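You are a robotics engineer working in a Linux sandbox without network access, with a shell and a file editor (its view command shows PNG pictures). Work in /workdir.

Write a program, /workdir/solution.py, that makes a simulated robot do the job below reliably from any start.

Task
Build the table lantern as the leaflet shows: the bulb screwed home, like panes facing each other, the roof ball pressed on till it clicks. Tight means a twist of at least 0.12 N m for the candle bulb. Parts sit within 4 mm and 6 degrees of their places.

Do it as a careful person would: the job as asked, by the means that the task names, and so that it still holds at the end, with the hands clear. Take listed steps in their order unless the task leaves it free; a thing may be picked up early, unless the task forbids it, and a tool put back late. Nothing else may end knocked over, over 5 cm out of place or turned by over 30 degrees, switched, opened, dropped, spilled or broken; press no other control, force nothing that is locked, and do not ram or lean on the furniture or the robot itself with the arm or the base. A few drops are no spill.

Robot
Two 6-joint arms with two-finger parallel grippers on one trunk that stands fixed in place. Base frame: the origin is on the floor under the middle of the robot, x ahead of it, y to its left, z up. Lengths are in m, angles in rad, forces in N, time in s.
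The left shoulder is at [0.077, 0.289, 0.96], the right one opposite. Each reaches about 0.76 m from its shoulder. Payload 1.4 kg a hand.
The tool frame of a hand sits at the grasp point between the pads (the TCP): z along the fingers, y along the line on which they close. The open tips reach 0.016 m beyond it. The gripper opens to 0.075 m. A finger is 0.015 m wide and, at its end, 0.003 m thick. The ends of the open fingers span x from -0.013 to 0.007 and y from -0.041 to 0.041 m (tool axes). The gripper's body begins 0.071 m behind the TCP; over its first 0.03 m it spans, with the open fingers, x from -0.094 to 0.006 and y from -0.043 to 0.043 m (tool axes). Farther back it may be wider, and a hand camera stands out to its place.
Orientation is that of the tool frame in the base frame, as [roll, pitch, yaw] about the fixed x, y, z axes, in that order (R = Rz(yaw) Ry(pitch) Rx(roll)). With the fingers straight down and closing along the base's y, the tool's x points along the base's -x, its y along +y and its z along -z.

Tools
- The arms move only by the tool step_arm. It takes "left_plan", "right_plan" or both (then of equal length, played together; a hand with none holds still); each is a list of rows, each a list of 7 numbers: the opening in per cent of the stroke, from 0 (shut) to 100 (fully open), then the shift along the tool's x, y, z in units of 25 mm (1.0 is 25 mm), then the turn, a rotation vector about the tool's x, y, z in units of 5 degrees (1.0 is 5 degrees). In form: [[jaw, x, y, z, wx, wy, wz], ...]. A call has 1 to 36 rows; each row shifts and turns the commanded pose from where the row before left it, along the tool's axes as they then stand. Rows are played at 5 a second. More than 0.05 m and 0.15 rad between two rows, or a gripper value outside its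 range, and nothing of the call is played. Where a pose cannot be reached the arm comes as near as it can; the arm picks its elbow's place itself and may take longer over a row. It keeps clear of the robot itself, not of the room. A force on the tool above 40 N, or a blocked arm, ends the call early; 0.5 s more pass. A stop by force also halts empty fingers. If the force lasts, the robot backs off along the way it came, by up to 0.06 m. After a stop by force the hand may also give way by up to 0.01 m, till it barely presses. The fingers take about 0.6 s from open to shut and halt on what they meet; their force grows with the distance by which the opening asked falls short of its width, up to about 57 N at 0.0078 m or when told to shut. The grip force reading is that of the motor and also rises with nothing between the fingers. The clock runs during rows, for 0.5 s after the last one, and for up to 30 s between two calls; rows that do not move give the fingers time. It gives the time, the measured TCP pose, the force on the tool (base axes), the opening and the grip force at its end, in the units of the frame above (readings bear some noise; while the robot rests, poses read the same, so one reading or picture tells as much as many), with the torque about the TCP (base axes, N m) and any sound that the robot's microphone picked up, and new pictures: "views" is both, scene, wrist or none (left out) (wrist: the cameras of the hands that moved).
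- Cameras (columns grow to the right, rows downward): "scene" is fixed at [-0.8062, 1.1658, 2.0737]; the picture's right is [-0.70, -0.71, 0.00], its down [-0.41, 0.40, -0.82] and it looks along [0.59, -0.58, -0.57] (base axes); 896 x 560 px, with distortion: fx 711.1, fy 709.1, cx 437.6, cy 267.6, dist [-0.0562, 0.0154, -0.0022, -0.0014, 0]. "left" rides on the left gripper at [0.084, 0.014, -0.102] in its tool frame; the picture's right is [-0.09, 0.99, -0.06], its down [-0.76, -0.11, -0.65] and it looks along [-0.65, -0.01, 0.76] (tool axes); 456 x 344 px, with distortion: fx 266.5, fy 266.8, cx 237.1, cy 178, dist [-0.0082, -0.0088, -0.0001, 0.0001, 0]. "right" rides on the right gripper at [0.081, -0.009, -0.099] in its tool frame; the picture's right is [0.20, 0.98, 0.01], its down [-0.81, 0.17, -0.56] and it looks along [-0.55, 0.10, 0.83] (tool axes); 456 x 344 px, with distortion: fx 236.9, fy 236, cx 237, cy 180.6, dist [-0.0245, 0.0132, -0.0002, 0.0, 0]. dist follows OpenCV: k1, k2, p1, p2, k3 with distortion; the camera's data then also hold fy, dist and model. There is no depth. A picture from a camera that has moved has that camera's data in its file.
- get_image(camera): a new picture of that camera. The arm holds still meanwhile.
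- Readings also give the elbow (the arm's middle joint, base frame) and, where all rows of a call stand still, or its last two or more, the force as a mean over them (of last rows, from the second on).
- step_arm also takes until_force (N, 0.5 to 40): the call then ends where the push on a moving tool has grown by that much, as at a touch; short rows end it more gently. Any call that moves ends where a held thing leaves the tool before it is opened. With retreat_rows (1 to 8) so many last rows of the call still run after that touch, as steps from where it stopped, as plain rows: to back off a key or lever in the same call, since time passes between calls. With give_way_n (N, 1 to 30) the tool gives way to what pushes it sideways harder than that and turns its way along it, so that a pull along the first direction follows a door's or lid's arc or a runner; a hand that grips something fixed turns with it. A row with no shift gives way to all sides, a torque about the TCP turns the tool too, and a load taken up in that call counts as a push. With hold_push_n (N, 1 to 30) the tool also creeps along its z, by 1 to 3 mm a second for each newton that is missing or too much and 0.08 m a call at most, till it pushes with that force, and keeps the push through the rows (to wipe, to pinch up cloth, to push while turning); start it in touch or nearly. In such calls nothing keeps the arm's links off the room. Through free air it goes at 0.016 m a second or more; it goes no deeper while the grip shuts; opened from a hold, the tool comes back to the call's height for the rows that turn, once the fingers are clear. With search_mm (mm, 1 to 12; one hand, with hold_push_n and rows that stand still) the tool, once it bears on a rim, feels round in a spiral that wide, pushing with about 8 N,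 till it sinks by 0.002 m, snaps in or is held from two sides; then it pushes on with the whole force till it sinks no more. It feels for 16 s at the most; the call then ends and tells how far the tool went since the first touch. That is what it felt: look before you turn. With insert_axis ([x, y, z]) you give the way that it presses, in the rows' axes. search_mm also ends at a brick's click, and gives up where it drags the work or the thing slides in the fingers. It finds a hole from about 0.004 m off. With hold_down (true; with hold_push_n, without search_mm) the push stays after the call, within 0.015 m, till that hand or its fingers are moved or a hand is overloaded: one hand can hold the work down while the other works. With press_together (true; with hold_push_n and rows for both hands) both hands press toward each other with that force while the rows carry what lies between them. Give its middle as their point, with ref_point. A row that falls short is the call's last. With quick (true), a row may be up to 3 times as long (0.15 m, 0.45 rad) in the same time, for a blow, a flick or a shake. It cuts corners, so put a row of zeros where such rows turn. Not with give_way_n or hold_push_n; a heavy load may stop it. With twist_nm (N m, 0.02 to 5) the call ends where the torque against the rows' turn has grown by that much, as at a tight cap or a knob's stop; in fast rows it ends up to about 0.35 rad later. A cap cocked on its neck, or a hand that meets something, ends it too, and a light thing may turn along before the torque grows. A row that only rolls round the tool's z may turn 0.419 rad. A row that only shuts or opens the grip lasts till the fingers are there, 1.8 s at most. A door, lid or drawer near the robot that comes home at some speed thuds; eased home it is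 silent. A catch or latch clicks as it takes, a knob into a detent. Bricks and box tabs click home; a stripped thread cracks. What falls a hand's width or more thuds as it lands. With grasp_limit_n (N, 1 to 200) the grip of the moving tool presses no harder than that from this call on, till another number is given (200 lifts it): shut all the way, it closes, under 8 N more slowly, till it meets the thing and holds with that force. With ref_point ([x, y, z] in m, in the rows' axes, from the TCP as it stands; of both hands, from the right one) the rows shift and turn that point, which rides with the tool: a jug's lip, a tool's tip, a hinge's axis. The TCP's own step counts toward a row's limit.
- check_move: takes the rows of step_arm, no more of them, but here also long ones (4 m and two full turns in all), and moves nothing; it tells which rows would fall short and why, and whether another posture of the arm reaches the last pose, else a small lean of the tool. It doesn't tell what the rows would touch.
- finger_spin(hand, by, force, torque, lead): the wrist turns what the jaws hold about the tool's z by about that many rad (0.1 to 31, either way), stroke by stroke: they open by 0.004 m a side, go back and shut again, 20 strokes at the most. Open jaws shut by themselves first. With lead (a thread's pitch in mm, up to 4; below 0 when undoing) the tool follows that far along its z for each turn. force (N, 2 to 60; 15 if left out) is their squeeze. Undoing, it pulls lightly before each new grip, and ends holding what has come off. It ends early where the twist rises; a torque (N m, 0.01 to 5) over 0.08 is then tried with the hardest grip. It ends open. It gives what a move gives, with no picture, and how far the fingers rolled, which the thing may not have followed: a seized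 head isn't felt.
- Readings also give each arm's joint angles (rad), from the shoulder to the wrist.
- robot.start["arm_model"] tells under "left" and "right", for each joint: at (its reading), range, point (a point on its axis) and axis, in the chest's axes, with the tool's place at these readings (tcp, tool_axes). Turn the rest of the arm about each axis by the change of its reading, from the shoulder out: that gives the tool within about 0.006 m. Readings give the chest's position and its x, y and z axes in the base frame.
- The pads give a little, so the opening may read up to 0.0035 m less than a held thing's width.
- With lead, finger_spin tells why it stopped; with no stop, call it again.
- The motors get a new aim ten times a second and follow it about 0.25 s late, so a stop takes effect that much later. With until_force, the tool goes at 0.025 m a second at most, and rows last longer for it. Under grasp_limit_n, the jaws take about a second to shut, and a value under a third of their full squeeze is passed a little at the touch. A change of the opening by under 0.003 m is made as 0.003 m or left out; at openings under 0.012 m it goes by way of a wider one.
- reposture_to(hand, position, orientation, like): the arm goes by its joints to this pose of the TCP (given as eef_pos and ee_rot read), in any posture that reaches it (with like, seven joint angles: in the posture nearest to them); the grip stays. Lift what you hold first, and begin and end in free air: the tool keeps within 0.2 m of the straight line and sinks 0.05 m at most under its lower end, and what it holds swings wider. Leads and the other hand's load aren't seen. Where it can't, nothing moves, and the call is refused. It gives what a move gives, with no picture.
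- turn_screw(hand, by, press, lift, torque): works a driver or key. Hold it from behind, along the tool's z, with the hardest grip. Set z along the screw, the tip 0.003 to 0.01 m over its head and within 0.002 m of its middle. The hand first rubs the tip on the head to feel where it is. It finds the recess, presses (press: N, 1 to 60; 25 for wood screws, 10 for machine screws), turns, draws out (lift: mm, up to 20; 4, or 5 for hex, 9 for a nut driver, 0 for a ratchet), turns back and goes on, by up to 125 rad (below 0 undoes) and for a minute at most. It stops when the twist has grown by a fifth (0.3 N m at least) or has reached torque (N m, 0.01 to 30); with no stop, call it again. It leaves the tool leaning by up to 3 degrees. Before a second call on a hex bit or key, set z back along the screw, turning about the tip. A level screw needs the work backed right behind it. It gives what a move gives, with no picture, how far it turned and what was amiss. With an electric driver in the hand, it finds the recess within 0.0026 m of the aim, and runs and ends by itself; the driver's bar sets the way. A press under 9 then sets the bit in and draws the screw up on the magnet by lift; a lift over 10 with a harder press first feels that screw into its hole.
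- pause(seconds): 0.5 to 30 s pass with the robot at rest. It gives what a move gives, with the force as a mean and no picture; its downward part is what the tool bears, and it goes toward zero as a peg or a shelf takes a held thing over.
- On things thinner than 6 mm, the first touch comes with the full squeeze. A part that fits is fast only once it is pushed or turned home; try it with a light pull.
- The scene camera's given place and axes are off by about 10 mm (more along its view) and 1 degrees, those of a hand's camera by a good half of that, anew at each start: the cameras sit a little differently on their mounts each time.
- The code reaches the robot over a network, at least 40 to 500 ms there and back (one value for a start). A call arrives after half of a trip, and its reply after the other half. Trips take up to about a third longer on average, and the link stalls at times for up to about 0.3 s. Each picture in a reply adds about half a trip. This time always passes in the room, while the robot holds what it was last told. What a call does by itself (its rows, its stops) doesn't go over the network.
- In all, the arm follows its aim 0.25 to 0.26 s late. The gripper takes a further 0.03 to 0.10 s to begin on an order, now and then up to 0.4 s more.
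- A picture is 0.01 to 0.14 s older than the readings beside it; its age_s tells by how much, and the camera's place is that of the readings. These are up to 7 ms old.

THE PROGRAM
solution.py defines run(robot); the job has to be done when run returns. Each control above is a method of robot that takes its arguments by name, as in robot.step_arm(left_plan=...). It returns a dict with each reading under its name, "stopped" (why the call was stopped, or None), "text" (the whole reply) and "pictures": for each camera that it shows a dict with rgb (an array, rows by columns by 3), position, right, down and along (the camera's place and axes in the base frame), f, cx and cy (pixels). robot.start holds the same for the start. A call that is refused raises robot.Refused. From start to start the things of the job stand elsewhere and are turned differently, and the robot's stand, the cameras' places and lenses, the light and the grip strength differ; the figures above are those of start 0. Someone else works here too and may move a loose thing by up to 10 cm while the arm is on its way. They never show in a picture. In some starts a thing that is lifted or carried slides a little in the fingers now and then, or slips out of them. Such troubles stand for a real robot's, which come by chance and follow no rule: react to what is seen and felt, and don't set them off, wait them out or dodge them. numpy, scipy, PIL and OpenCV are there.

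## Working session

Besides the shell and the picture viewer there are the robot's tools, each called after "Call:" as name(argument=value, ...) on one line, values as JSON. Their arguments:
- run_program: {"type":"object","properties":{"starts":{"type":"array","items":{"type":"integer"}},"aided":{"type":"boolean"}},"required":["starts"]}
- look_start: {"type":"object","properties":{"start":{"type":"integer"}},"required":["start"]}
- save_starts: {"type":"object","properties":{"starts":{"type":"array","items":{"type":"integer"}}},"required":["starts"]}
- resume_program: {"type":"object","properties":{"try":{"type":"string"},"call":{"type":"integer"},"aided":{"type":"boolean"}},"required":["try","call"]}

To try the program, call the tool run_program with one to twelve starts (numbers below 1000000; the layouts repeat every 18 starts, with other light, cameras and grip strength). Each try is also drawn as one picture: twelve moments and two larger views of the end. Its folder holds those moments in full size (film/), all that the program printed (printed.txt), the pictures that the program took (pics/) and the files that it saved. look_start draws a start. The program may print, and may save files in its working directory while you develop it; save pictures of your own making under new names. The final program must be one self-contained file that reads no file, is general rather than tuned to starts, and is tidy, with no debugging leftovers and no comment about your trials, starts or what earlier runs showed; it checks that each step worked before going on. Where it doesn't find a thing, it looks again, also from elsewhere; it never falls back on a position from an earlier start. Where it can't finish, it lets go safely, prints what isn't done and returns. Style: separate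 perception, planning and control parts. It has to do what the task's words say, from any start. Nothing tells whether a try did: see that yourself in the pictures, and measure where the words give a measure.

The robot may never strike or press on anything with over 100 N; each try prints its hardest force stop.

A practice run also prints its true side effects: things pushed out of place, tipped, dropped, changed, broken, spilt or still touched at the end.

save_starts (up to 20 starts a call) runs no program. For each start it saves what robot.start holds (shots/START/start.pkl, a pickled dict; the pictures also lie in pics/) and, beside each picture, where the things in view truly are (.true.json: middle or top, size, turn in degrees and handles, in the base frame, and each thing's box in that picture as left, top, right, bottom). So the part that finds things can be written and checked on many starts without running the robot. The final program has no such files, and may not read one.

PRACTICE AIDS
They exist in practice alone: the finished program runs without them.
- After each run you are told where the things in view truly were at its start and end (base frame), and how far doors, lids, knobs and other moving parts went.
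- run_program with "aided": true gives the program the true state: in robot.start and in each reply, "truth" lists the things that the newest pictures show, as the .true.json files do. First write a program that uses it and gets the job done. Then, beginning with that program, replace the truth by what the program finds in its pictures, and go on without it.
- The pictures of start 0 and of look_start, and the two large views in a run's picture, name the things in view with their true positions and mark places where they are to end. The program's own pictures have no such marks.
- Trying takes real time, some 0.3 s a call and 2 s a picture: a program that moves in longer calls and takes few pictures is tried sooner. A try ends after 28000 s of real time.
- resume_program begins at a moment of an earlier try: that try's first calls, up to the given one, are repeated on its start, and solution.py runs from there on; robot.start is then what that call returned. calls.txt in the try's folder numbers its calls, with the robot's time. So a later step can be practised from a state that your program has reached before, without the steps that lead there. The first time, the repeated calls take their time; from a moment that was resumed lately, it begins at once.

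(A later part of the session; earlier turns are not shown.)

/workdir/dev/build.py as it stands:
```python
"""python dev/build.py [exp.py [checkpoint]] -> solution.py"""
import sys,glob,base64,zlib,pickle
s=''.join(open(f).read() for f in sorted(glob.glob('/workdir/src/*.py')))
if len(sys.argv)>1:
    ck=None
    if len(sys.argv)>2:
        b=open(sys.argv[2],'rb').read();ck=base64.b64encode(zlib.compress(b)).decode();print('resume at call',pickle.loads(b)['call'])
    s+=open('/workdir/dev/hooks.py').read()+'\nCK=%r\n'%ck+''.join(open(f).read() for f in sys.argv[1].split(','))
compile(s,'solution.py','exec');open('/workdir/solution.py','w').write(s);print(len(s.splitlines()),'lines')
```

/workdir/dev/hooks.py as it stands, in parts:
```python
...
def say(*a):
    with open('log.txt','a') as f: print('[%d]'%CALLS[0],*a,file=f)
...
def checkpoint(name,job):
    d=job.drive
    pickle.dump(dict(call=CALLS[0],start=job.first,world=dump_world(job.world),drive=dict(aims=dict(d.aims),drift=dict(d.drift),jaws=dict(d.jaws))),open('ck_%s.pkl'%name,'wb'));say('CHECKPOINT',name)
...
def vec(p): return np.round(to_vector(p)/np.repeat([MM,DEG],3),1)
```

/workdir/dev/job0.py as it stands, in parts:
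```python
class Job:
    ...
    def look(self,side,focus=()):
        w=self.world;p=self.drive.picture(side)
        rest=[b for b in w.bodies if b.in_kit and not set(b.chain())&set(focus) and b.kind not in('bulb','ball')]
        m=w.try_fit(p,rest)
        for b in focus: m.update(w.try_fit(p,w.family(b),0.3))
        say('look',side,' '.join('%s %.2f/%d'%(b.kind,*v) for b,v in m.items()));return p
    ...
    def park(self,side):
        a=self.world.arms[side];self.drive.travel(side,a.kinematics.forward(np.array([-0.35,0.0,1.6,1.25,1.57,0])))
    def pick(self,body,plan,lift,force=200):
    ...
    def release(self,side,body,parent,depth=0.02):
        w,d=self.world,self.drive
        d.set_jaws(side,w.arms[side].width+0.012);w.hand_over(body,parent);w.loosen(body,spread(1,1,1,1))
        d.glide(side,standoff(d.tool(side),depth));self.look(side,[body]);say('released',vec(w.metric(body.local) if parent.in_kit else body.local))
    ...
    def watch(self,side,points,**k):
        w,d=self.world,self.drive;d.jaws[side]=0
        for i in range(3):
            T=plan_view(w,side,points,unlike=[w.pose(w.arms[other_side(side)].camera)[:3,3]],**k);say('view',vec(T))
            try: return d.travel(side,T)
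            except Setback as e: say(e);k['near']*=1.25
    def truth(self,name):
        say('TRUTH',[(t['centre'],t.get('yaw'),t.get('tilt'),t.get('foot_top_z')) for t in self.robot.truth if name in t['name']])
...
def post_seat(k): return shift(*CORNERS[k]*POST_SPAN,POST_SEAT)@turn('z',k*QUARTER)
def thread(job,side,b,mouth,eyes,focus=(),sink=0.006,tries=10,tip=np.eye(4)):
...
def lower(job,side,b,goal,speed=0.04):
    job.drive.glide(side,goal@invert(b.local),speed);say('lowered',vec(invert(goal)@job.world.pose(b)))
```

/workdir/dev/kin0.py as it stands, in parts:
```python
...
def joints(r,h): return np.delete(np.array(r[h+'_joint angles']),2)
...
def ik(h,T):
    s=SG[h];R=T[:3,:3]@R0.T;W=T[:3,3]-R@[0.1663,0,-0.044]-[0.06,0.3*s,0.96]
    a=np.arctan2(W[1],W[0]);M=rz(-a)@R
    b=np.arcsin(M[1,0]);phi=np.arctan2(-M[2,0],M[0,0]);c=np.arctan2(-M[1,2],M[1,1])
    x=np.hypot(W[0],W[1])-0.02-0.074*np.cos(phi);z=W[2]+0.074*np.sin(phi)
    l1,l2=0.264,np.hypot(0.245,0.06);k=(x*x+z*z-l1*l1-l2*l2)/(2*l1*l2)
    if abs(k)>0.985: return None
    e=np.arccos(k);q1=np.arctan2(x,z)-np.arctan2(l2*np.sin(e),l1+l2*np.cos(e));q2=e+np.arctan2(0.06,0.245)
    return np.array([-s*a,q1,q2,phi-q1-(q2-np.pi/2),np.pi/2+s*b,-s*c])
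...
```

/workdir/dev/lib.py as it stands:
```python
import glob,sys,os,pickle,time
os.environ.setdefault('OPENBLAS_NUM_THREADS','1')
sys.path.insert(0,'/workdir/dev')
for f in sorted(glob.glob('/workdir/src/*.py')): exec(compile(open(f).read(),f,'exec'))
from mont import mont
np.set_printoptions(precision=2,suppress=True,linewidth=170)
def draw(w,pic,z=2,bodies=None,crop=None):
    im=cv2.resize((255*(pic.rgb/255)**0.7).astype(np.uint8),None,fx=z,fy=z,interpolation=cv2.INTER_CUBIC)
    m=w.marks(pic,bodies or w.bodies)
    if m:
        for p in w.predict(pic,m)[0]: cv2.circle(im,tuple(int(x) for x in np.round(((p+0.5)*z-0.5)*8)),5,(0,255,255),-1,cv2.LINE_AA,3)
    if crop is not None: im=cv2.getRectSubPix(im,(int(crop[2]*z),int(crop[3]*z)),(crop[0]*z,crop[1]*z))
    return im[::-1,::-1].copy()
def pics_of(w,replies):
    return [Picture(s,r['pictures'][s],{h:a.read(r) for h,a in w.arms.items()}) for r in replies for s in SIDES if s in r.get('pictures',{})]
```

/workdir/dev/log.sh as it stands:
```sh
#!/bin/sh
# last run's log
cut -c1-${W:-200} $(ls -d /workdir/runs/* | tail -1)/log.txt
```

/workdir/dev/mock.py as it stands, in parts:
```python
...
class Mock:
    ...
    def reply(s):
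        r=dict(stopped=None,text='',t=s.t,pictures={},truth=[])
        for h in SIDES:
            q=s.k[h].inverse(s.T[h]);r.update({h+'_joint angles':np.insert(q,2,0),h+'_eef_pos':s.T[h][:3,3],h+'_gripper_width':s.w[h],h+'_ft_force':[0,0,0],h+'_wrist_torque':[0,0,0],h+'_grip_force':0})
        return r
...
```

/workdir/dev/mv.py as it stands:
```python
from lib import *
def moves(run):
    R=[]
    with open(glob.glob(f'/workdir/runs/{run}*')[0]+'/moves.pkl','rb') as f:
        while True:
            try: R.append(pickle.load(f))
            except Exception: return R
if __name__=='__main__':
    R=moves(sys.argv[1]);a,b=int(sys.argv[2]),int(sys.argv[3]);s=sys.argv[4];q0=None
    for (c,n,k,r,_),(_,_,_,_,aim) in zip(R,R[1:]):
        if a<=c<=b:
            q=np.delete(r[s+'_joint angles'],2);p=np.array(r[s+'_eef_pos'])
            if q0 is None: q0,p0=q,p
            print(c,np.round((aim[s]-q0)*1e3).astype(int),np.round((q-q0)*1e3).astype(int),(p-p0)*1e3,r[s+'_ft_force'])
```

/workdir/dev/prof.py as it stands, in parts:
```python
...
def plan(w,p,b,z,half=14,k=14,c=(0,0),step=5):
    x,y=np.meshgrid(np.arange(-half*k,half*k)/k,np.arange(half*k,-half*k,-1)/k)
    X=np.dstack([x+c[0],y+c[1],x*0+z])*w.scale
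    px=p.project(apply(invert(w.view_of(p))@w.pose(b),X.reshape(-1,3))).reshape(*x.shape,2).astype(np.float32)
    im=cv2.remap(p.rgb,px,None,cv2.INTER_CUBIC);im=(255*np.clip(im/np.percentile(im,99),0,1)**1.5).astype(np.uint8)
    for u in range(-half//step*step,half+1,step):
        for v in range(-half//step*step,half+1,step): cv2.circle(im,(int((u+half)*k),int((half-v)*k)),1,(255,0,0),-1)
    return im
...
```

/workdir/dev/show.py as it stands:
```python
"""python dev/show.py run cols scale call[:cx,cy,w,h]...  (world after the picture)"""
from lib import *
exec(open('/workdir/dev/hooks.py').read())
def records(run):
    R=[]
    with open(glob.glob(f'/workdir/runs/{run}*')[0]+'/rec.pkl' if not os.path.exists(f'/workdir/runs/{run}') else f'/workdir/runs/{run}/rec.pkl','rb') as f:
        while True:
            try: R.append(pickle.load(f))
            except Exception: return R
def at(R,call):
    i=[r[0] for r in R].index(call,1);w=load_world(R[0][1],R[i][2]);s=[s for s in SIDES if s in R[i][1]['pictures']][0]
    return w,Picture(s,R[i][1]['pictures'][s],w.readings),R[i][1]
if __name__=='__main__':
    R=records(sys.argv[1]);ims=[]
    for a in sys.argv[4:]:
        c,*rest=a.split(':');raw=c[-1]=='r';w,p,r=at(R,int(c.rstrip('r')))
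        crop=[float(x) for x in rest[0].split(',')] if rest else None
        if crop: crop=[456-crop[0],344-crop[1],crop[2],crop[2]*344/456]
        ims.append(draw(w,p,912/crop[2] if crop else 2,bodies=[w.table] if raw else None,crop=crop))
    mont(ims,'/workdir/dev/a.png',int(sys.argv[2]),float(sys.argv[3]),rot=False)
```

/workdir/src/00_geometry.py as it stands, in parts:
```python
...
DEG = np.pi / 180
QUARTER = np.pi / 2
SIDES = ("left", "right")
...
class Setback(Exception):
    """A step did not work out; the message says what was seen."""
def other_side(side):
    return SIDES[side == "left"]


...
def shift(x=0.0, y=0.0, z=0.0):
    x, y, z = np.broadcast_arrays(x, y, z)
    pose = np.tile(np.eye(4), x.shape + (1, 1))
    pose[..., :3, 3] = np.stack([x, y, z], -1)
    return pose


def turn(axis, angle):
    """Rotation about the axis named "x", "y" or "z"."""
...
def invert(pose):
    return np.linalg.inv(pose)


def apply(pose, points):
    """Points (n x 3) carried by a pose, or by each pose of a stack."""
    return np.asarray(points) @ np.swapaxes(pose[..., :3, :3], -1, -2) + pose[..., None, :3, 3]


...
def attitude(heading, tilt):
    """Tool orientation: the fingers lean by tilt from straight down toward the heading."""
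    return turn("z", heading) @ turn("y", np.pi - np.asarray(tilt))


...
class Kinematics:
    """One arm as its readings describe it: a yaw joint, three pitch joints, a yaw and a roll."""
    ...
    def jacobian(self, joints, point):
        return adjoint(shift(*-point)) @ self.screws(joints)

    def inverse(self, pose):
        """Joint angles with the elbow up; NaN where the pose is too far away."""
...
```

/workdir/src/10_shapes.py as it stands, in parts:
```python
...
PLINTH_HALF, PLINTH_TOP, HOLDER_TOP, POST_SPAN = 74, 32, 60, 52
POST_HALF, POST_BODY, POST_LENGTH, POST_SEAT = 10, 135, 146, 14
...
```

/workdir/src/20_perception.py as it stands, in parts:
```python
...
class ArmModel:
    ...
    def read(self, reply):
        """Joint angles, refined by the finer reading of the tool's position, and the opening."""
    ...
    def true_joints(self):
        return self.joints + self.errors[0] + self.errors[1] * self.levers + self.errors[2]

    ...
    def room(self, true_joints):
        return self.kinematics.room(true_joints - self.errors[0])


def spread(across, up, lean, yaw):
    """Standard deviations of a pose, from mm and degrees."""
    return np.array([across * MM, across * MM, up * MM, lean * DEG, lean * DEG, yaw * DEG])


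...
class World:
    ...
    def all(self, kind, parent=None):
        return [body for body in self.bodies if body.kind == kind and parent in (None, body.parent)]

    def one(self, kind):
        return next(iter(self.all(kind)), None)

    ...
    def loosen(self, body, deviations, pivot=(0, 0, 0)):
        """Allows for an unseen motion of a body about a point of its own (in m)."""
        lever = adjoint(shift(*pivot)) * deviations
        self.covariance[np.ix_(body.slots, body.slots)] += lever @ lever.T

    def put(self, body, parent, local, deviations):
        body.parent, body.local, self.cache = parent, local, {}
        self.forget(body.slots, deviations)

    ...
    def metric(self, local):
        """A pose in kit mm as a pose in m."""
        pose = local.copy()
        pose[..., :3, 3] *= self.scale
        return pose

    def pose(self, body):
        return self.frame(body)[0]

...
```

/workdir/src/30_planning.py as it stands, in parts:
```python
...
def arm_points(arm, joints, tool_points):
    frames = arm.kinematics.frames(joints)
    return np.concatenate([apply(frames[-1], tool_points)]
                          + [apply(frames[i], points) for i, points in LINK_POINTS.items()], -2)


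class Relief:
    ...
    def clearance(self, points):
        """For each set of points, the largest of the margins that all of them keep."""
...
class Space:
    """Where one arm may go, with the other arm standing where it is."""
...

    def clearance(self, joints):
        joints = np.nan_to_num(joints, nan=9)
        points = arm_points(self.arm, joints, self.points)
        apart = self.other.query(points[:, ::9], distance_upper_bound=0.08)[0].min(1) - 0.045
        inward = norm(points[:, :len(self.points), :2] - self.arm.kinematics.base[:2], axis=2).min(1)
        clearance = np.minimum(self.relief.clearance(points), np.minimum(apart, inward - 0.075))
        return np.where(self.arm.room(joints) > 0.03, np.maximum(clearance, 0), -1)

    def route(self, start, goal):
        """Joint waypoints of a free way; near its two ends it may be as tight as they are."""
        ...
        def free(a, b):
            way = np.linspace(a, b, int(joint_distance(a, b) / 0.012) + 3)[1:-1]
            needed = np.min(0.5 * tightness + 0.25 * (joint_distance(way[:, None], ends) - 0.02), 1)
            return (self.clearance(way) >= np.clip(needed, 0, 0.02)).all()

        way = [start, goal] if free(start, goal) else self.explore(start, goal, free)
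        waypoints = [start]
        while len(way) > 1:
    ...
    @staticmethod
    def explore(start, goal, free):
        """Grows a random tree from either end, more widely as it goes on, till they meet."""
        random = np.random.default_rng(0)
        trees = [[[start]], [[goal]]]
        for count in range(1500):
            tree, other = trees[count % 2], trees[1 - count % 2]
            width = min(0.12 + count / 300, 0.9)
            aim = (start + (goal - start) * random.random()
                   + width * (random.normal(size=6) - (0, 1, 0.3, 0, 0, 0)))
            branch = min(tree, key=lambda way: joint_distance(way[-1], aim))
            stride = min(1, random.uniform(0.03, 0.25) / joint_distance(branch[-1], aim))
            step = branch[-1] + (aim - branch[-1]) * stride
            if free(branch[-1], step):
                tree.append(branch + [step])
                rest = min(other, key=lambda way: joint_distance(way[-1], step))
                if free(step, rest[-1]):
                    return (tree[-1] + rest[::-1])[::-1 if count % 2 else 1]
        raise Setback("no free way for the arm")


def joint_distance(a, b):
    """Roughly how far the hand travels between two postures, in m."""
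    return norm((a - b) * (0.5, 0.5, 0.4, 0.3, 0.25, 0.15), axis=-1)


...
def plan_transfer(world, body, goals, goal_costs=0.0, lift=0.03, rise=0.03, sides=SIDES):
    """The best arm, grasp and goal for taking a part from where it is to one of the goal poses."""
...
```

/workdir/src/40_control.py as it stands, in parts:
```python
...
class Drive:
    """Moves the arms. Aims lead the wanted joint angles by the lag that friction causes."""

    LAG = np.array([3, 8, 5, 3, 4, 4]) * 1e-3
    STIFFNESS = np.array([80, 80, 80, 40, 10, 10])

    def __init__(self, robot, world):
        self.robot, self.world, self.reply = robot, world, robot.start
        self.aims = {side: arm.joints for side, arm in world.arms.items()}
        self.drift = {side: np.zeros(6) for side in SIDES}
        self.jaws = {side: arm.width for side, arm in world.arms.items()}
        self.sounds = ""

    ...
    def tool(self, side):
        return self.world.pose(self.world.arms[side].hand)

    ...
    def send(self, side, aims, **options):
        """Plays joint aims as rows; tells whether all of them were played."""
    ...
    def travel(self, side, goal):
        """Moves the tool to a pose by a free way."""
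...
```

Call:
resume_program(try="018_start0", call=207, aided=true)

```text
start 0: the program ran to its end; ended at 815 s after 95 calls; force stops 0; side effects: ln post2 is still touched; picture: runs/021_start0/film.png
truly, at the start (base frame, m): lantern plinth middle [0.515, 0.046, 0.767], turned -87.0 degrees; grooved post middle [0.29, 0.185, 0.814], turned -82.0 degrees; grooved post middle [0.335, 0.191, 0.814], turned 8.0 degrees; grooved post middle [0.381, 0.198, 0.814], turned -172.0 degrees; grooved post middle [0.426, 0.205, 0.814], turned -82.0 degrees; lantern pane middle [0.414, -0.176, 0.799], turned -82.0 degrees; lantern pane middle [0.459, -0.169, 0.799], turned -82.0 degrees; lantern pane middle [0.499, -0.163, 0.799], turned -82.0 degrees; lantern pane middle [0.533, -0.158, 0.799], turned -82.0 degrees; top frame middle [0.337, -0.049, 0.745], turned -75.0 degrees; copper roof middle [0.332, -0.208, 0.768], turned -73.0 degrees; roof ball middle [0.544, -0.073, 0.748], turned -45.0 degrees; brass foot cup middle [0.466, -0.509, 0.745], turned -66.0 degrees; glazed ball middle [0.481, -0.382, 0.761], turned -35.0 degrees; black neck sleeve middle [0.447, -0.311, 0.746], turned -115.0 degrees; brass-footed lampholder middle [0.582, -0.503, 0.76], turned 94.0 degrees
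truly, at the end (base frame, m): lantern plinth middle [0.351, -0.014, 0.767], turned -3.0 degrees; grooved post middle [0.404, 0.033, 0.822], turned -3.0 degrees; grooved post middle [0.304, 0.038, 0.822], turned 88.0 degrees; grooved post middle [0.299, -0.063, 0.838], turned -180.0 degrees; grooved post middle [0.426, 0.205, 0.814], turned -82.0 degrees; lantern pane middle [0.414, -0.176, 0.799], turned -82.0 degrees; lantern pane middle [0.459, -0.169, 0.799], turned -82.0 degrees; lantern pane middle [0.499, -0.163, 0.799], turned -82.0 degrees; lantern pane middle [0.532, -0.16, 0.799], turned -82.0 degrees; top frame middle [0.367, 0.324, 0.745], turned -1.0 degrees; copper roof middle [0.332, -0.208, 0.768], turned -73.0 degrees; candle bulb middle [0.351, -0.014, 0.821], turned 33.0 degrees; roof ball middle [0.544, -0.073, 0.748], turned -45.0 degrees; black neck sleeve middle [0.447, -0.311, 0.746], turned -115.0 degrees; glazed ball middle [0.481, -0.382, 0.761], turned -35.0 degrees; brass foot cup middle [0.466, -0.509, 0.745], turned -66.0 degrees
```

```bash
cd /workdir; W=260 dev/log.sh | grep -v "look\|step_arm.*[0-9]$" | head -70
```

```text
[207] spin [-0.02  0.04 -0.02] [ 12.17  66.65 -43.67  21.48  19.15  29.75]
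[210] dry [ 2.8  2.4 -0.4  0.3 -0.3 -0.2]
[211] TRY 0 [-0.1 -0.5 -5.6  0.4 -1.2  0.5]
[212] lowered [-1.9 -4.2  0.7 -0.7  0.1  0. ]
[213] lowered [-2.2 -3.9  6.5 -0.7  0.3 -0. ]
[214] lowered [-3.3 -3.3 30.9 -1.1  1.  -0.3]
[216] lowered [-3.1 -3.1 -9.9  0.4 -0.2 -0.2]
[217] TRUTH [([0.29, 0.185, 0.814], -82.0, 0, [0.744, 0.884]), ([0.304, 0.038, 0.822], 88.0, 0, [0.752, 0.892]), ([0.381, 0.198, 0.814], -172.0, 0, [0.744, 0.884]), ([0.426, 0.205, 0.814], -82.0, 0, [0.744, 0.884])]
[217] TRUTH [([0.351, -0.014, 0.767], -3.0, 0, [0.738, 0.796])]
[218] lowered [-3.5 -5.7  5.2 -1.1  0.5  0.1]
[221] released [-48.9  50.5  12.9   0.1  -0.   90.4]
[222] SEATED [ 0.6 -1.3 -0.8 -0.  -0.1  0.6]
[222] TRUTH [([0.29, 0.185, 0.814], -82.0, 0, [0.744, 0.884]), ([0.304, 0.038, 0.822], 88.0, 0, [0.752, 0.891]), ([0.381, 0.198, 0.814], -172.0, 0, [0.744, 0.884]), ([0.426, 0.205, 0.814], -82.0, 0, [0.744, 0.884])]
[222] CHECKPOINT post_1
[224] PICK post left 0.8514384016125749 [  0.    0.  103.5   0.  172.5   0. ] tilt 7.62312787011229
[228] grasp err [-0.9 -1.  -1.2  0.2  0.   0.3]
[229] grasp err [ 0.  -0.3 -0.1  0.2  0.  -0.1]
[230] width 18.2 19.169241017011714
[232] in hand [ 0.1 -0.  -0.1 -0.4 -0.1 -0.2]
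[234] view [357.6 -88.2 870.2 -82.5 107.5  38.5]
[237] spin [ 0.   -0.04  0.02] [-13.35  57.53 -45.49  18.69 -26.91 -30.63]
[240] dry [-2.8  0.2  0.2  0.3  0.1 -0.2]
[241] TRY 0 [ 0.9  0.  -6.  -0.3  1.1 -0.5]
[242] lowered [-1.6 -2.7 -1.5 -0.4  0.6  0. ]
[243] lowered [-1.7 -2.8  6.9 -0.5  0.4 -0.1]
[246] released [51.7 49.4 11.5  0.2  0.4 -0.2]
[247] SEATED [ 1.1 -0.3 -0.7  0.2  0.3 -0.5]
[247] TRUTH [([0.404, 0.033, 0.822], -3.0, 0, [0.752, 0.891]), ([0.304, 0.038, 0.822], 88.0, 0, [0.752, 0.891]), ([0.381, 0.198, 0.814], -172.0, 0, [0.744, 0.884]), ([0.426, 0.205, 0.814], -82.0, 0, [0.744, 0.884])]
[247] CHECKPOINT post_0
[249] PICK post left 1.2445074552593725 [   0.     0.   118.9 -123.4  123.4    8.1] tilt 7.537794185378471
[253] grasp err [ 1.5  1.  -1.2 -0.1  0.3  0.3]
[254] grasp err [-0.6 -0.2  0.2  0.  -0.2  0. ]
[255] width 18.2 19.17049241946953
[257] in hand [ 0.7 -0.  -0.2 -0.4  0.2  0.3]
[260] view [ 381.  -193.7  844.   -90.7   90.7   52.4]
[262] spin [ 0.04  0.   -0.02] [ 14.1   59.52 -49.81  21.06  26.22  30.84]
[265] dry [ 1.1 -1.6  0.8  0.   0.  -0.5]
[266] TRY 0 [ 0.  -0.9 -2.7 -1.2 -0.1  0.4]
[269] dry [-0.8 -0.   0.3  0.1 -0.  -0.1]
[270] TRY 1 [ 1.8 -0.9 -0.3 -1.2 -0.1  0.7]
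[273] dry [ 1.2  0.1  0.2 -0.  -0.1 -0. ]
[274] TRY 2 [-0.  -0.8 -1.6 -1.3  0.6  0.5]
[277] dry [ 1.4 -0.8  0.1 -0.4  0.2 -0.2]
[278] TRY 3 [ 0.4 -0.7 -1.3 -1.2  0.3  0.5]
[281] dry [ 1.7 -1.6 -0.6 -0.2  0.1 -0.1]
[282] TRY 4 [ 0.3 -1.  -1.4 -1.2  0.5  0.6]
[285] dry [ 0.5  0.6 -1.  -0.1  0.1 -0.2]
[286] TRY 5 [ 0.1 -1.3 -1.5 -1.5  0.4  0.7]
[289] dry [ 1.2 -0.1 -1.2 -0.2  0.1 -0.2]
[290] TRY 6 [ 2.3 -1.2  0.2 -1.2  0.2  0.7]
[293] dry [ 0.9  0.1 -0.3 -0.3  0.3  0.1]
[294] TRY 7 [ 1.7 -0.8 -0.1 -1.   0.2  0.7]
[297] dry [ 2.2 -1.  -1.7 -0.2  0.1  0.3]
[298] TRY 8 [ 1.3  0.6 -0.2 -1.1  0.1  0.7]
[301] dry [ 1.4  1.4 -1.6 -0.2  0.1  0. ]
[302] TRY 9 [ 0.7 -0.5 -1.1 -0.9 -0.   0.6]
[302] Traceback (most recent call last):
  File "solution.py", line 1300, in run
    try: experiment(job,job.world,job.drive)
         ~~~~~~~~~~^^^^^^^^^^^^^^^^^^^^^^^^^
  File "solution.py", line 1334, in experiment
    thread(job,side,b,mouth,SIDES)
    ~~~~~~^^^^^^^^^^^^^^^^^^^^^^^^
  File "solution.py", line 1320, in thread
    raise Setback('no entry')
<run_path>.Setback: no entry
```

```bash
cd /workdir && W=200 dev/log.sh | sed -n 8,22p | grep -v look; cat > dev/e8.py <<'E'
def experiment(job,w,d):
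    pl=w.one('plinth');P=w.all('post');free=[2,3]
    for b in [pl]+P[:2]: w.loosen(b,spread(1.5,0,0,1))
    for s in SIDES*2: job.look(s,[pl])
    for i in (2,3):
        b=P[i];side='left'
        L=np.array([post_seat(k) for k in free]);plan=plan_transfer(w,b,w.pose(pl)@w.metric(L),sides=['left']);k=free.pop(plan.goal)
        job.park('right');job.pick(b,plan,0.035)
        mouth=lambda:w.pose(pl)@w.metric(post_seat(k)@shift(z=PLINTH_TOP-POST_SEAT))
        d.travel(side,mouth()@shift(z=0.018)@invert(b.local));job.look(side,[b])
        job.watch('right',apply(mouth(),np.array([(0,0,3),(0,0,10)])*w.scale),elevation=30*DEG,near=0.19);job.look('right',[b])
        thread(job,side,b,mouth,SIDES)
        for z in (-.012,-.022,-.003,-.03,-.003,-.055,-.003,-.022) if i==2 else (-.012,-.024):
            lower(job,side,b,mouth()@shift(0.00,0.00,z))
            if z==-.003: job.look('right');job.truth('post');job.truth('plinth')
        job.release(side,b,pl,0.03);w.loosen(pl,spread(1.5,0,0,1));job.look('right',[pl]);job.look('left',[pl]);say('SEATED',*[vec(w.metric(p.local)/np.r_[1,1,1,w.scale*1e3]) for p in w.all('post',pl)]);job.truth('post');checkpoint('post_%d'%i,job)
E
python dev/build.py dev/job0.py,dev/e8.py runs/021_start0/ck_post_0.pkl && time python dev/mock.py
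```

```text
[212]    . step_arm l 6  t607 [302.   29.  880.3] [2.8, -3.8, -0.6] [0.03, -0.04, 0.02] w18.6 56.6
[212] lowered [-1.9 -4.2  0.7 -0.7  0.1  0. ]
[213]    . step_arm l 6  t609 [301.9  29.2 873. ] [-0.6, 0.2, 4.2] [0.11, -0.02, 0.0] w18.6 57.4
[213] lowered [-2.2 -3.9  6.5 -0.7  0.3 -0. ]
[214]    . step_arm l 7  t611 [300.6  29.5 871.7] [1.0, -0.7, 19.3] [0.57, 0.23, 0.05] w18.6 57.4
[214] lowered [-3.3 -3.3 30.9 -1.1  1.  -0.3]
[216]    . step_arm l 6  t614 [301.9  26.7 872.5] [-1.3, 3.7, 2.9] [-0.03, -0.09, -0.06] w18.6 56.9
[216] lowered [-3.1 -3.1 -9.9  0.4 -0.2 -0.2]
[217] TRUTH [([0.29, 0.185, 0.814], -82.0, 0, [0.744, 0.884]), ([0.304, 0.038, 0.822], 88.0, 0, [0.752, 0.892]), ([0.381, 0.198, 0.814], -172.0, 0, [0.744, 0.884]), ([0.426, 0.205, 0.814], -82.0, 0, [
[217] TRUTH [([0.351, -0.014, 0.767], -3.0, 0, [0.738, 0.796])]
[218]    . step_arm l 5  t616 [300.5  27.8 873.7] [3.0, -2.2, 2.6] [0.02, -0.02, -0.03] w18.6 56.9
[218] lowered [-3.5 -5.7  5.2 -1.1  0.5  0.1]
[219]    . step_arm l 3 {'grasp_limit_n': 200} t618 [299.   29.2 872.4] [2.3, -1.2, 1.7] [0.06, -0.06, -0.01] w30.4 0.0
resume at call 247
1338 lines
mock ok: ] SEATED [53.1 51.6 13.3  0.2  0.3 -0.5] [-50.8  52.5  13.7  -0.   -0.1  90.1] [ -53.5  -50.     4.6   -0.1    0.9 -180. ] [ 52.8 -53.1   9.7   0.3  -0.5 -89.9]
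[314] TRUTH []
[314] CHECKPOINT post_3

real	0m4.536s
user	0m4.243s
sys	0m0.180s
```

Call:
resume_program(try="021_start0", call=247, aided=true)

```text
start 0: the program ran to its end; ended at 836 s after 62 calls; force stops 0; side effects: none; picture: runs/022_start0/film.png
truly, at the start (base frame, m): lantern plinth middle [0.515, 0.046, 0.767], turned -87.0 degrees; grooved post middle [0.29, 0.185, 0.814], turned -82.0 degrees; grooved post middle [0.335, 0.191, 0.814], turned 8.0 degrees; grooved post middle [0.381, 0.198, 0.814], turned -172.0 degrees; grooved post middle [0.426, 0.205, 0.814], turned -82.0 degrees; lantern pane middle [0.414, -0.176, 0.799], turned -82.0 degrees; lantern pane middle [0.459, -0.169, 0.799], turned -82.0 degrees; lantern pane middle [0.499, -0.163, 0.799], turned -82.0 degrees; lantern pane middle [0.533, -0.158, 0.799], turned -82.0 degrees; top frame middle [0.337, -0.049, 0.745], turned -75.0 degrees; copper roof middle [0.332, -0.208, 0.768], turned -73.0 degrees; roof ball middle [0.544, -0.073, 0.748], turned -45.0 degrees; brass foot cup middle [0.466, -0.509, 0.745], turned -66.0 degrees; glazed ball middle [0.481, -0.382, 0.761], turned -35.0 degrees; black neck sleeve middle [0.447, -0.311, 0.746], turned -115.0 degrees; brass-footed lampholder middle [0.582, -0.503, 0.76], turned 94.0 degrees
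truly, at the end (base frame, m): lantern plinth middle [0.351, -0.014, 0.767], turned -3.0 degrees; grooved post middle [0.404, 0.033, 0.822], turned -3.0 degrees; grooved post middle [0.299, -0.061, 0.822], turned 178.0 degrees; grooved post middle [0.399, -0.067, 0.822], turned -93.0 degrees; lantern pane middle [0.414, -0.176, 0.799], turned -82.0 degrees; lantern pane middle [0.459, -0.169, 0.799], turned -82.0 degrees; lantern pane middle [0.499, -0.163, 0.799], turned -82.0 degrees; lantern pane middle [0.532, -0.16, 0.799], turned -82.0 degrees; top frame middle [0.367, 0.324, 0.745], turned -1.0 degrees; copper roof middle [0.332, -0.208, 0.768], turned -73.0 degrees; candle bulb middle [0.351, -0.014, 0.821], turned 33.0 degrees; roof ball middle [0.544, -0.073, 0.748], turned -45.0 degrees; black neck sleeve middle [0.447, -0.311, 0.746], turned -115.0 degrees; glazed ball middle [0.481, -0.382, 0.761], turned -35.0 degrees; brass foot cup middle [0.466, -0.509, 0.745], turned -66.0 degrees; leaflet middle [0.736, 0.072, 0.871], turned -77.0 degrees
```

```bash
cd /workdir; W=260 dev/log.sh | grep -v "look\|step_arm.*[0-9]$" | head -70
```

```text
[253] PICK post left 1.2436499877564926 [   0.     0.   118.9 -123.4  123.4    8.1] tilt 7.539333324353803
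[257] grasp err [ 2.   1.5 -1.6 -0.1  0.2  0.3]
[258] grasp err [ 1.3  0.2  0.1 -0.   0.2  0.3]
[259] grasp err [ 0.4  0.1  0.1 -0.1  0.1 -0.1]
[260] width 18.2 19.16978729224384
[262] in hand [-0.1  0.  -0.2 -0.   0.   0.7]
[265] view [ 381.  -193.1  843.9  -90.7   90.7   52.4]
[267] spin [ 0.04  0.   -0.02] [ 14.36  59.1  -48.87  20.46  26.54  31.07]
[270] dry [ 1.6 -1.6 -0.8 -0.2 -0.2 -0.6]
[271] TRY 0 [ 0.3 -0.4 -5.8 -1.1 -0.   0.8]
[272] lowered [-0.7 -0.8 -2.6 -0.3  0.2 -0.2]
[273] lowered [-0.9 -1.1  5.  -0.1  0.3 -0. ]
[274] lowered [-0.5 -0.9 -2.8 -0.4  0.1 -0. ]
[275] TRUTH [([0.404, 0.033, 0.822], -3.0, 0, [0.752, 0.891]), ([0.304, 0.038, 0.822], 88.0, 0, [0.752, 0.891]), ([0.299, -0.062, 0.832], 178.0, 1, [0.762, 0.902]), ([0.426, 0.205, 0.814], -82.0, 0, [0.744, 0.884])]
[275] TRUTH [([0.351, -0.014, 0.767], -3.0, 0, [0.738, 0.796])]
[276] lowered [ 0.4 -0.1 12.1 -0.2 -0.1 -0.1]
[277] lowered [ 0.3  0.1  0.3 -0.1 -0.2  0. ]
[278] TRUTH [([0.404, 0.033, 0.822], -3.0, 0, [0.752, 0.891]), ([0.304, 0.038, 0.822], 88.0, 0, [0.752, 0.891]), ([0.299, -0.062, 0.835], 178.0, 0, [0.765, 0.905]), ([0.426, 0.205, 0.814], -82.0, 0, [0.744, 0.884])]
[278] TRUTH [([0.351, -0.014, 0.767], -3.0, 0, [0.738, 0.796])]
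[279] lowered [ 1.1  0.7 36.   0.8  0.6  0. ]
[280] lowered [  0.6  -0.7 -14.4  -0.9  -0.6  -0.1]
[281] TRUTH [([0.404, 0.033, 0.822], -3.0, 0, [0.752, 0.891]), ([0.304, 0.038, 0.822], 88.0, 0, [0.752, 0.891]), ([0.3, -0.063, 0.822], 178.0, 1, [0.752, 0.892]), ([0.426, 0.205, 0.814], -82.0, 0, [0.744, 0.884])]
[281] TRUTH [([0.351, -0.014, 0.767], -3.0, 0, [0.738, 0.796])]
[282] lowered [ 0.1 -0.3  5.  -0.1  0.   0.1]
[285] released [ -50.1  -48.8   12.    -0.3    1.  -179.9]
[287] SEATED [52.4 51.9 13.9  0.1  0.1 -0.1] [-51.8  52.4  13.7  -0.   -0.   89.9] [ -52.3  -51.2   12.8   -0.4    0.7 -180. ]
[287] TRUTH [([0.404, 0.033, 0.822], -3.0, 0, [0.752, 0.891]), ([0.304, 0.038, 0.822], 88.0, 0, [0.752, 0.891]), ([0.299, -0.061, 0.822], 178.0, 0, [0.752, 0.891]), ([0.426, 0.205, 0.814], -82.0, 0, [0.744, 0.884])]
[287] CHECKPOINT post_2
[288] PICK post left 1.0545149881869924 [  0.    0.  103.5   0.  165.    0. ] tilt 15.081468973510113
[292] grasp err [ 0.8 -0.8 -0.2  0.2  0.2  0. ]
[293] width 18.2 19.17158301577355
[295] in hand [-0.7 -0.1  0.1 -0.5 -0.2 -0. ]
[297] view [ 230.8 -164.9  921.2    0.   140.     0. ]
[297] no free way for the arm
[297] view [ 234.7 -163.4  918.9    0.   140.     0. ]
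[297] no free way for the arm
[297] view [246.6 -69.2 890.6 -54.3 131.   19.7]
[297] no free way for the arm
[298] spin [-0.04  0.   -0.02] [  15.54  -77.3   191.52 -149.65   33.49   31.56]
[301] dry [-1.5 -3.6 -5.5 -0.7  0.5 -0.5]
[302] TRY 0 [-0.2  0.6 -6.9  1.3  0.2  0.8]
[303] lowered [-0.9  0.7  1.2  0.5  0.2  0.1]
[304] lowered [-1.   0.9  6.   0.4  0.3 -0.1]
[307] released [ 49.5 -50.2   8.8   1.5   1.4 -90.7]
[309] SEATED [52.4 51.9 13.9  0.1  0.1 -0.1] [-51.9  52.3  13.9   0.   -0.1  90.1] [ -52.2  -52.    13.9   -0.2   -0.3 -179.3] [ 51.8 -52.1   9.5   1.5   1.3 -90.7]
[309] TRUTH [([0.404, 0.033, 0.822], -3.0, 0, [0.752, 0.891]), ([0.299, -0.061, 0.822], 178.0, 0, [0.752, 0.891]), ([0.399, -0.067, 0.822], -93.0, 0, [0.752, 0.891])]
[309] CHECKPOINT post_3
```

```bash
cd /workdir
cd dev && cat > t7.py <<'E'
from mv import *
from show import records
for run in sys.argv[2:]:
    R=moves(run);st=records(run)[0][1];s=sys.argv[1]
    k=Kinematics(st['arm_model'][s],np.round(st['chest position'],3))
    for (c,n,a,r,_),(_,_,_,_,aim) in zip(R,R[1:]):
        if norm(r[s+'_ft_force'])<9: continue
        q=np.delete(r[s+'_joint angles'],2);J=k.jacobian(q,np.array(r[s+'_eef_pos']))
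        print(c,r[s+'_ft_force'],r[s+'_wrist_torque'],(aim[s]-q)*1e3,-J.T@np.r_[r[s+'_ft_force'],r[s+'_wrist_torque']],-J[:3].T@r[s+'_ft_force'])
E
python t7.py left 021 022
```

```text
214 [1.0, -0.7, 19.3] [0.57, 0.23, 0.05] [ -0.15  71.83  44.94 -82.56  -6.17   4.31] [ 0.15  6.13  4.56 -0.09  0.04 -0.04] [ 0.1   6.7   5.13  0.48  0.27 -0.08]
233 [-7.2, 7.9, -2.4] [-0.02, -0.01, -0.04] [ 3.77 11.62 -8.96 -2.49  5.    3.06] [ 0.68 -1.66 -3.43 -2.55 -0.33  0.39] [ 0.72 -1.68 -3.45 -2.57 -0.34  0.36]
242 [8.5, -6.0, -0.1] [-0.03, 0.08, -0.03] [  0.61 -16.26  10.93  -5.51  18.56   1.22] [ 0.22  0.92  3.01  2.49  0.02 -0.25] [ 0.25  0.97  3.06  2.54 -0.06 -0.27]
276 [3.9, -5.4, 9.5] [0.14, 0.1, 0.0] [ -1.37  16.59  43.12 -52.04  -9.71   4.34] [ 0.2   4.37  4.07  1.43 -0.17  0.15] [ 0.2   4.54  4.24  1.6  -0.18  0.17]
279 [0.9, -3.1, 17.2] [0.38, 0.36, 0.0] [  2.86  75.98  42.12 -87.95   5.29  -0.16] [-0.38  6.93  4.73  0.32  0.08  0.  ] [-0.38  7.44  5.24  0.83 -0.04  0.06]
```

```bash
cd /workdir/dev && cat > t8.py <<'E'
from prof import *
R=records('022');w,p,r=at(R,297)
sp=Space(w,'right');a=w.arms['right'];T=shift(0.2308,-0.1649,0.9212)@attitude(0,40*DEG);g=a.kinematics.inverse(T);s=a.true_joints();print(s,g,w.arms['left'].joints)
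way=np.linspace(s,g,25);print(sp.clearance(way)*1e3)
pts=arm_points(a,way,sp.points);print(sp.relief.clearance(pts)*1e3);print((sp.other.query(pts[:, ::9])[0].min(1)-0.045)*1e3)
t=time.time();print(len(sp.route(s,g)),time.time()-t)
E
python t8.py 2>&1 | tail -12; cd ..; W=200 dev/log.sh | grep "^\[29[67]\|^\[28[78]"
```

```text
[24. 24. 24. 24. 24. 24. 24. 24. 24. 24. 24. 24. 24. 24. 24. 24. 24. 24. 24. 24. 24. 14. 14. 14. 14.]
[172.04 157.75 144.22 131.64 113.77  94.46  76.31  59.87  45.98  35.85  30.86  31.84  27.91  29.05  29.26  32.74  35.49  31.35  27.37  25.93  27.04  30.45  35.73  42.41  50.08]
Traceback (most recent call last):
  File "/workdir/dev/t8.py", line 6, in <module>
    t=time.time();print(len(sp.route(s,g)),time.time()-t)
                            ~~~~~~~~^^^^^
  File "/workdir/src/30_planning.py", line 115, in route
    way = [start, goal] if free(start, goal) else self.explore(start, goal, free)
                                                  ~~~~~~~~~~~~^^^^^^^^^^^^^^^^^^^
  File "/workdir/src/30_planning.py", line 140, in explore
    raise Setback("no free way for the arm")
lib.Setback: no free way for the arm
[287] look left pane rack 0.95/68 pane 0.87/62 pane 0.86/70 pane 0.78/49 pane 0.46/6 roof 0.96/67 plinth 0.87/100 post 0.95/99 bulb 0.27/26
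[287] SEATED [52.4 51.9 13.9  0.1  0.1 -0.1] [-51.8  52.4  13.7  -0.   -0.   89.9] [ -52.3  -51.2   12.8   -0.4    0.7 -180. ]
[287] TRUTH [([0.404, 0.033, 0.822], -3.0, 0, [0.752, 0.891]), ([0.304, 0.038, 0.822], 88.0, 0, [0.752, 0.891]), ([0.299, -0.061, 0.822], 178.0, 0, [0.752, 0.891]), ([0.426, 0.205, 0.814], -82.0, 0, [
[287] CHECKPOINT post_2
[288]    . step_arm r 32  t776 [ 329.5 -402.2 1028.6] [0.6, 1.2, -1.4] [0.0, -0.02, 0.05] w0.0 43.8
[288] PICK post left 1.0545149881869924 [  0.    0.  103.5   0.  165.    0. ] tilt 15.081468973510113
[296]    . step_arm l 36  t799 [391.7 -76.1 897.3] [-2.7, 1.7, -0.7] [-0.01, -0.01, -0.04] w18.2 57.3
[297] look left plinth 0.95/69 pane rack 0.84/72 post 0.97/164 pane 0.97/20 pane 0.94/70 pane 0.93/75 pane 0.25/78 roof 0.96/54 post 0.87/135
[297] view [ 230.8 -164.9  921.2    0.   140.     0. ]
[297] no free way for the arm
[297] view [ 234.7 -163.4  918.9    0.   140.     0. ]
[297] no free way for the arm
[297] view [246.6 -69.2 890.6 -54.3 131.   19.7]
[297] no free way for the arm
```

```bash
cd /workdir && python - <<'E'
s=open('src/30_planning.py').read()
s=s.replace("""            return (self.clearance(way) >= np.clip(needed, 0, 0.02)).all()

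        way = [start, goal] if free(start, goal) else self.explore(start, goal, free)
""","""            return (self.clearance(way) >= np.clip(needed, 0, margin)).all()

        for margin, effort in ((0.02, 200), (0.012, 300), (0.007, 1500)):
            way = [start, goal] if free(start, goal) else self.explore(start, goal, free, effort)
            if way:
                break
        else:
            raise Setback("there is no free way for the %s arm" % self.arm.side)
""").replace("def explore(start, goal, free):","def explore(start, goal, free, effort):").replace("range(1500):\n            tree","range(effort):\n            tree").replace("""        raise Setback("no free way for the arm")""","        return None")
open('src/30_planning.py','w').write(s)
s=open('src/40_control.py').read()
s=s.replace("[80, 80, 80, 40, 10, 10]","[80, 80, 80, 12, 10, 10]")
open('src/40_control.py','w').write(s)
E
cat >> dev/job0.py <<'E'
def pane_seat(k,flip=0): return turn('z',k*QUARTER)@shift(0,POST_SPAN,PLINTH_TOP)@turn('z',flip*np.pi)
def press(job,side,point,forces):
    w,d=job.world,job.drive;arm=w.arms[side];q=arm.joints.copy();T=d.tool(side)
    per=-arm.kinematics.jacobian(arm.true_joints(),point)[2]/d.STIFFNESS
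    for f in forces:
        a=q+d.drift[side]+per*f
        ok=d.send(side,np.r_[np.linspace(d.aims[side],a,9)[1:],[a]*3]);say('PRESS',f,d.reply.get(side+'_mean force'),d.reply[side+'_wrist_torque'],vec(shift(*-point)@d.tool(side)@invert(T)@shift(*point)))
        if not ok: break
E
cat > dev/e9.py <<'E'
def experiment(job,w,d):
    pl=w.one('plinth');P=w.all('post')
    w.put(P[3],pl,post_seat(3),spread(.6,.2,.2,1))
    for b in (P[3],P[0]):
        plan=plan_transfer(w,b,w.pose(b)[None],sides=['left']);job.pick(b,plan,0.0)
        press(job,'left',w.pose(b)[:3,3],(10,20,30,0,-4,0))
        job.release('left',b,pl,0.03);w.loosen(pl,spread(1,0,0,1));job.look('left',[pl]);job.truth('post')
    job.park('left');checkpoint('posts',job)
    for b,ks in zip(w.all('pane'),([0,2],[0,2])):
        ks=[k for k in ks if k not in job.__dict__.setdefault('used',[])]
        L=np.array([pane_seat(k,f) for k in ks for f in (0,1)]);plan=plan_transfer(w,b,w.pose(pl)@w.metric(L),rise=0.135);side=plan.side;job.used.append(ks[plan.goal//2]);seat=L[plan.goal]
        job.park(other_side(side));job.pick(b,plan,0.035)
        mouth=lambda:w.pose(pl)@w.metric(seat@shift(z=POST_SEAT+POST_BODY-PLINTH_TOP))
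        d.travel(side,mouth()@shift(z=0.02)@invert(b.local));w.loosen(b,spread(1,1,1,1),plan.grasp.pose[:3,3]);job.look(side,[pl,b])
        job.watch(other_side(side),apply(mouth(),np.array([(42,0,3),(-42,0,3),(0,0,20)])*w.scale),elevation=25*DEG,near=0.19);job.look(other_side(side),[pl,b]);checkpoint('pane_over%d'%len(job.used),job)
        thread(job,side,b,mouth,SIDES)
        for z in (-.04,-.08,-.105,-.12): lower(job,side,b,mouth()@shift(z=z))
        press(job,side,w.pose(b)[:3,3],(5,15,25,0,-4,0));job.look(other_side(side),[b]);job.truth('pane')
        lower(job,side,b,mouth()@shift(z=-.12))
        job.release(side,b,pl,0.04);w.loosen(pl,spread(1,0,0,1));job.look('right',[pl]);job.look('left',[pl]);say('SEATED',vec(w.metric(invert(seat)@b.local)));job.truth('pane');checkpoint('pane_%d'%len(job.used),job)
E
python dev/build.py dev/job0.py,dev/e9.py runs/022_start0/ck_post_3.pkl && time python dev/mock.py
```

```text
resume at call 309
1355 lines
Traceback (most recent call last):
  File "/workdir/solution.py", line 1305, in run
    try: experiment(job,job.world,job.drive)
         ~~~~~~~~~~^^^^^^^^^^^^^^^^^^^^^^^^^
  File "/workdir/solution.py", line 1347, in experiment
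    job.park(other_side(side));job.pick(b,plan,0.035)
    ~~~~~~~~^^^^^^^^^^^^^^^^^^
  File "/workdir/solution.py", line 1265, in park
    a=self.world.arms[side];self.drive.travel(side,a.kinematics.forward(np.array([-0.35,0.0,1.6,1.25,1.57,0])))
                            ~~~~~~~~~~~~~~~~~^^^^^^^^^^^^^^^^^^^^^^^^^^^^^^^^^^^^^^^^^^^^^^^^^^^^^^^^^^^^^^^^^^
  File "/workdir/solution.py", line 1143, in travel
    waypoints = np.array(Space(self.world, side).route(arm.true_joints(), self.posture(side, goal)))
                         ~~~~~~~~~~~~~~~~~~~~~~~~~~~~~^^^^^^^^^^^^^^^^^^^^^^^^^^^^^^^^^^^^^^^^^^^^^
  File "/workdir/solution.py", line 922, in route
    raise Setback("there is no free way for the %s arm" % self.arm.side)
Setback: there is no free way for the left arm


real	0m8.989s
user	0m8.825s
sys	0m0.156s
```

```bash
cd /workdir && grep -v "look" /tmp/mock/log.txt | cut -c1-170 | tail -42 | head -30
```

```text
[374]    . step_arm r 6  t145 [351.2 -72.3 874.6] [0, 0, 0] [0, 0, 0] w0.0 0
[374] lowered [ 1.8  1.8 -0.3  0.1 -0.3  0.2]
[375]    . step_arm r 6  t147 [351.4 -72.2 859.7] [0, 0, 0] [0, 0, 0] w0.0 0
[375] lowered [ 1.3  1.7 -0.2  0.1 -0.1 -0.3]
[376]    . step_arm r 11  t150 [342.8 -80.  851.2] [0, 0, 0] [0, 0, 0] w0.0 0
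[376] PRESS 5 None [0, 0, 0] [-12.3 -10.3  -8.5  -1.4   2.3  -0.2]
[377]    . step_arm r 11  t153 [323. -94. 829.] [0, 0, 0] [0, 0, 0] w0.0 0
[377] PRESS 15 None [0, 0, 0] [-40.1 -30.6 -29.9  -4.8   7.2  -0. ]
[378]    . step_arm r 11  t156 [ 302.1 -108.8  809.9] [0, 0, 0] [0, 0, 0] w0.0 0
[378] PRESS 25 None [0, 0, 0] [-68.8 -51.8 -47.3  -8.2  12.1   0. ]
[379]    . step_arm r 11  t160 [352.2 -73.5 863.4] [0, 0, 0] [0, 0, 0] w0.0 0
[379] PRESS 0 None [0, 0, 0] [ 1.1 -0.6  3.8  0.4 -0.1 -0.3]
[380]    . step_arm r 11  t163 [359.4 -68.4 873.6] [0, 0, 0] [0, 0, 0] w0.0 0
[380] PRESS -4 None [0, 0, 0] [11.6  7.  14.2  1.7 -2.1 -0.3]
[381]    . step_arm r 11  t166 [352.2 -73.5 863.4] [0, 0, 0] [0, 0, 0] w0.0 0
[381] PRESS 0 None [0, 0, 0] [ 1.1 -0.6  3.8  0.4 -0.1 -0.3]
[382] TRUTH []
[383]    . step_arm r 5  t168 [354.3 -70.8 862.3] [0, 0, 0] [0, 0, 0] w0.0 0
[383] lowered [-2.2 -0.3  2.4 -0.1  0.3  0.1]
[384]    . step_arm r 3 {'grasp_limit_n': 200} t170 [354.3 -70.8 862.3] [0, 0, 0] [0, 0, 0] w12.0 0
[385]    . step_arm r 9  t172 [327.8 -70.1 936.3] [0, 0, 0] [0, 0, 0] w12.0 0
[386] released [   2.2  -49.6   25.2    0.4    0.2 -179.9]
[388] SEATED [-2.2 -0.3 -5.4 -0.1  0.3  0.1]
[388] TRUTH []
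[388] CHECKPOINT pane_1
[388] Traceback (most recent call last):
  File "/workdir/solution.py", line 1305, in run
    try: experiment(job,job.world,job.drive)
         ~~~~~~~~~~^^^^^^^^^^^^^^^^^^^^^^^^^
  File "/workdir/solution.py", line 1347, in experiment
```

```bash
cd /workdir && python - <<'E'
s=open('src/30_planning.py').read()
a=s.index("    def clearance(self, joints):");b=s.index("        for margin, effort in")
s=s[:a]+'''    def gaps(self, joints):
        """For each posture the gaps to the bench, the other arm, its own base and the joint limits."""
        joints = np.nan_to_num(joints, nan=9)
        points = arm_points(self.arm, joints, self.points)
        apart = self.other.query(points[:, ::9], distance_upper_bound=0.08)[0].min(1)
        inward = norm(points[:, :len(self.points), :2] - self.arm.kinematics.base[:2], axis=2).min(1)
        gaps = np.c_[self.relief.clearance(points), apart - 0.045, inward - 0.075, self.arm.room(joints)]
        return np.minimum(gaps, 0.03)

    def clearance(self, joints):
        return self.gaps(joints).min(1)

    def route(self, start, goal):
        """Joint waypoints of a free way; near its two ends it may be as tight as they are."""
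        ends = np.array([start, goal])
        tightness = self.gaps(ends)
        if tightness[1].min() <= 0:
            raise Setback("the %s arm cannot get to its goal" % self.arm.side)

        def free(a, b):
            way = np.linspace(a, b, int(joint_distance(a, b) / 0.012) + 3)[1:-1]
            away = joint_distance(way[:, None], ends)[..., None] - 0.025
            needed = np.min(np.minimum(tightness, tightness / 2) + 0.2 * away, 1)
            return (self.gaps(way) >= np.minimum(needed, margin)).all()

'''+s[b:]
open('src/30_planning.py','w').write(s)
E
python dev/build.py dev/job0.py,dev/e9.py runs/022_start0/ck_post_3.pkl && time python dev/mock.py
```

```text
resume at call 309
1360 lines
mock ok: pane 0.00/42 pane 0.00/43 post 0.00/49 post 0.00/62 post 0.00/41 post 0.00/42 pane 0.00/24 pane 0.00/34 bulb 0.00/9
[426] SEATED [-2.1 -0.4 -5.1 -0.1  0.2  0.1]
[426] TRUTH []
[426] CHECKPOINT pane_2

real	0m5.330s
user	0m5.090s
sys	0m0.199s
```

Call:
resume_program(try="022_start0", call=309, aided=true)

```text
start 0: the program ran to its end; ended at 1102 s after 115 calls; force stops 0; side effects: none; picture: runs/023_start0/film.png
truly, at the start (base frame, m): lantern plinth middle [0.515, 0.046, 0.767], turned -87.0 degrees; grooved post middle [0.29, 0.185, 0.814], turned -82.0 degrees; grooved post middle [0.335, 0.191, 0.814], turned 8.0 degrees; grooved post middle [0.381, 0.198, 0.814], turned -172.0 degrees; grooved post middle [0.426, 0.205, 0.814], turned -82.0 degrees; lantern pane middle [0.414, -0.176, 0.799], turned -82.0 degrees; lantern pane middle [0.459, -0.169, 0.799], turned -82.0 degrees; lantern pane middle [0.499, -0.163, 0.799], turned -82.0 degrees; lantern pane middle [0.533, -0.158, 0.799], turned -82.0 degrees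; top frame middle [0.337, -0.049, 0.745], turned -75.0 degrees; copper roof middle [0.332, -0.208, 0.768], turned -73.0 degrees; roof ball middle [0.544, -0.073, 0.748], turned -45.0 degrees; brass foot cup middle [0.466, -0.509, 0.745], turned -66.0 degrees; glazed ball middle [0.481, -0.382, 0.761], turned -35.0 degrees; black neck sleeve middle [0.447, -0.311, 0.746], turned -115.0 degrees; brass-footed lampholder middle [0.582, -0.503, 0.76], turned 94.0 degrees
truly, at the end (base frame, m): lantern plinth middle [0.351, -0.014, 0.767], turned -3.0 degrees; grooved post middle [0.403, 0.033, 0.822], turned -3.0 degrees; grooved post middle [0.304, 0.038, 0.822], turned 88.0 degrees; grooved post middle [0.299, -0.061, 0.822], turned 177.0 degrees; grooved post middle [0.398, -0.066, 0.822], turned -93.0 degrees; lantern pane middle [0.349, -0.063, 0.825], turned 177.0 degrees; lantern pane middle [0.353, 0.035, 0.825], turned 177.0 degrees; lantern pane middle [0.499, -0.163, 0.799], turned -82.0 degrees; lantern pane middle [0.532, -0.16, 0.799], turned -82.0 degrees; top frame middle [0.367, 0.324, 0.745], turned -1.0 degrees; copper roof middle [0.332, -0.208, 0.768], turned -73.0 degrees; candle bulb middle [0.351, -0.014, 0.821], turned 33.0 degrees; roof ball middle [0.544, -0.073, 0.748], turned -45.0 degrees; black neck sleeve middle [0.447, -0.311, 0.746], turned -115.0 degrees; leaflet middle [0.736, 0.072, 0.871], turned -77.0 degrees
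```

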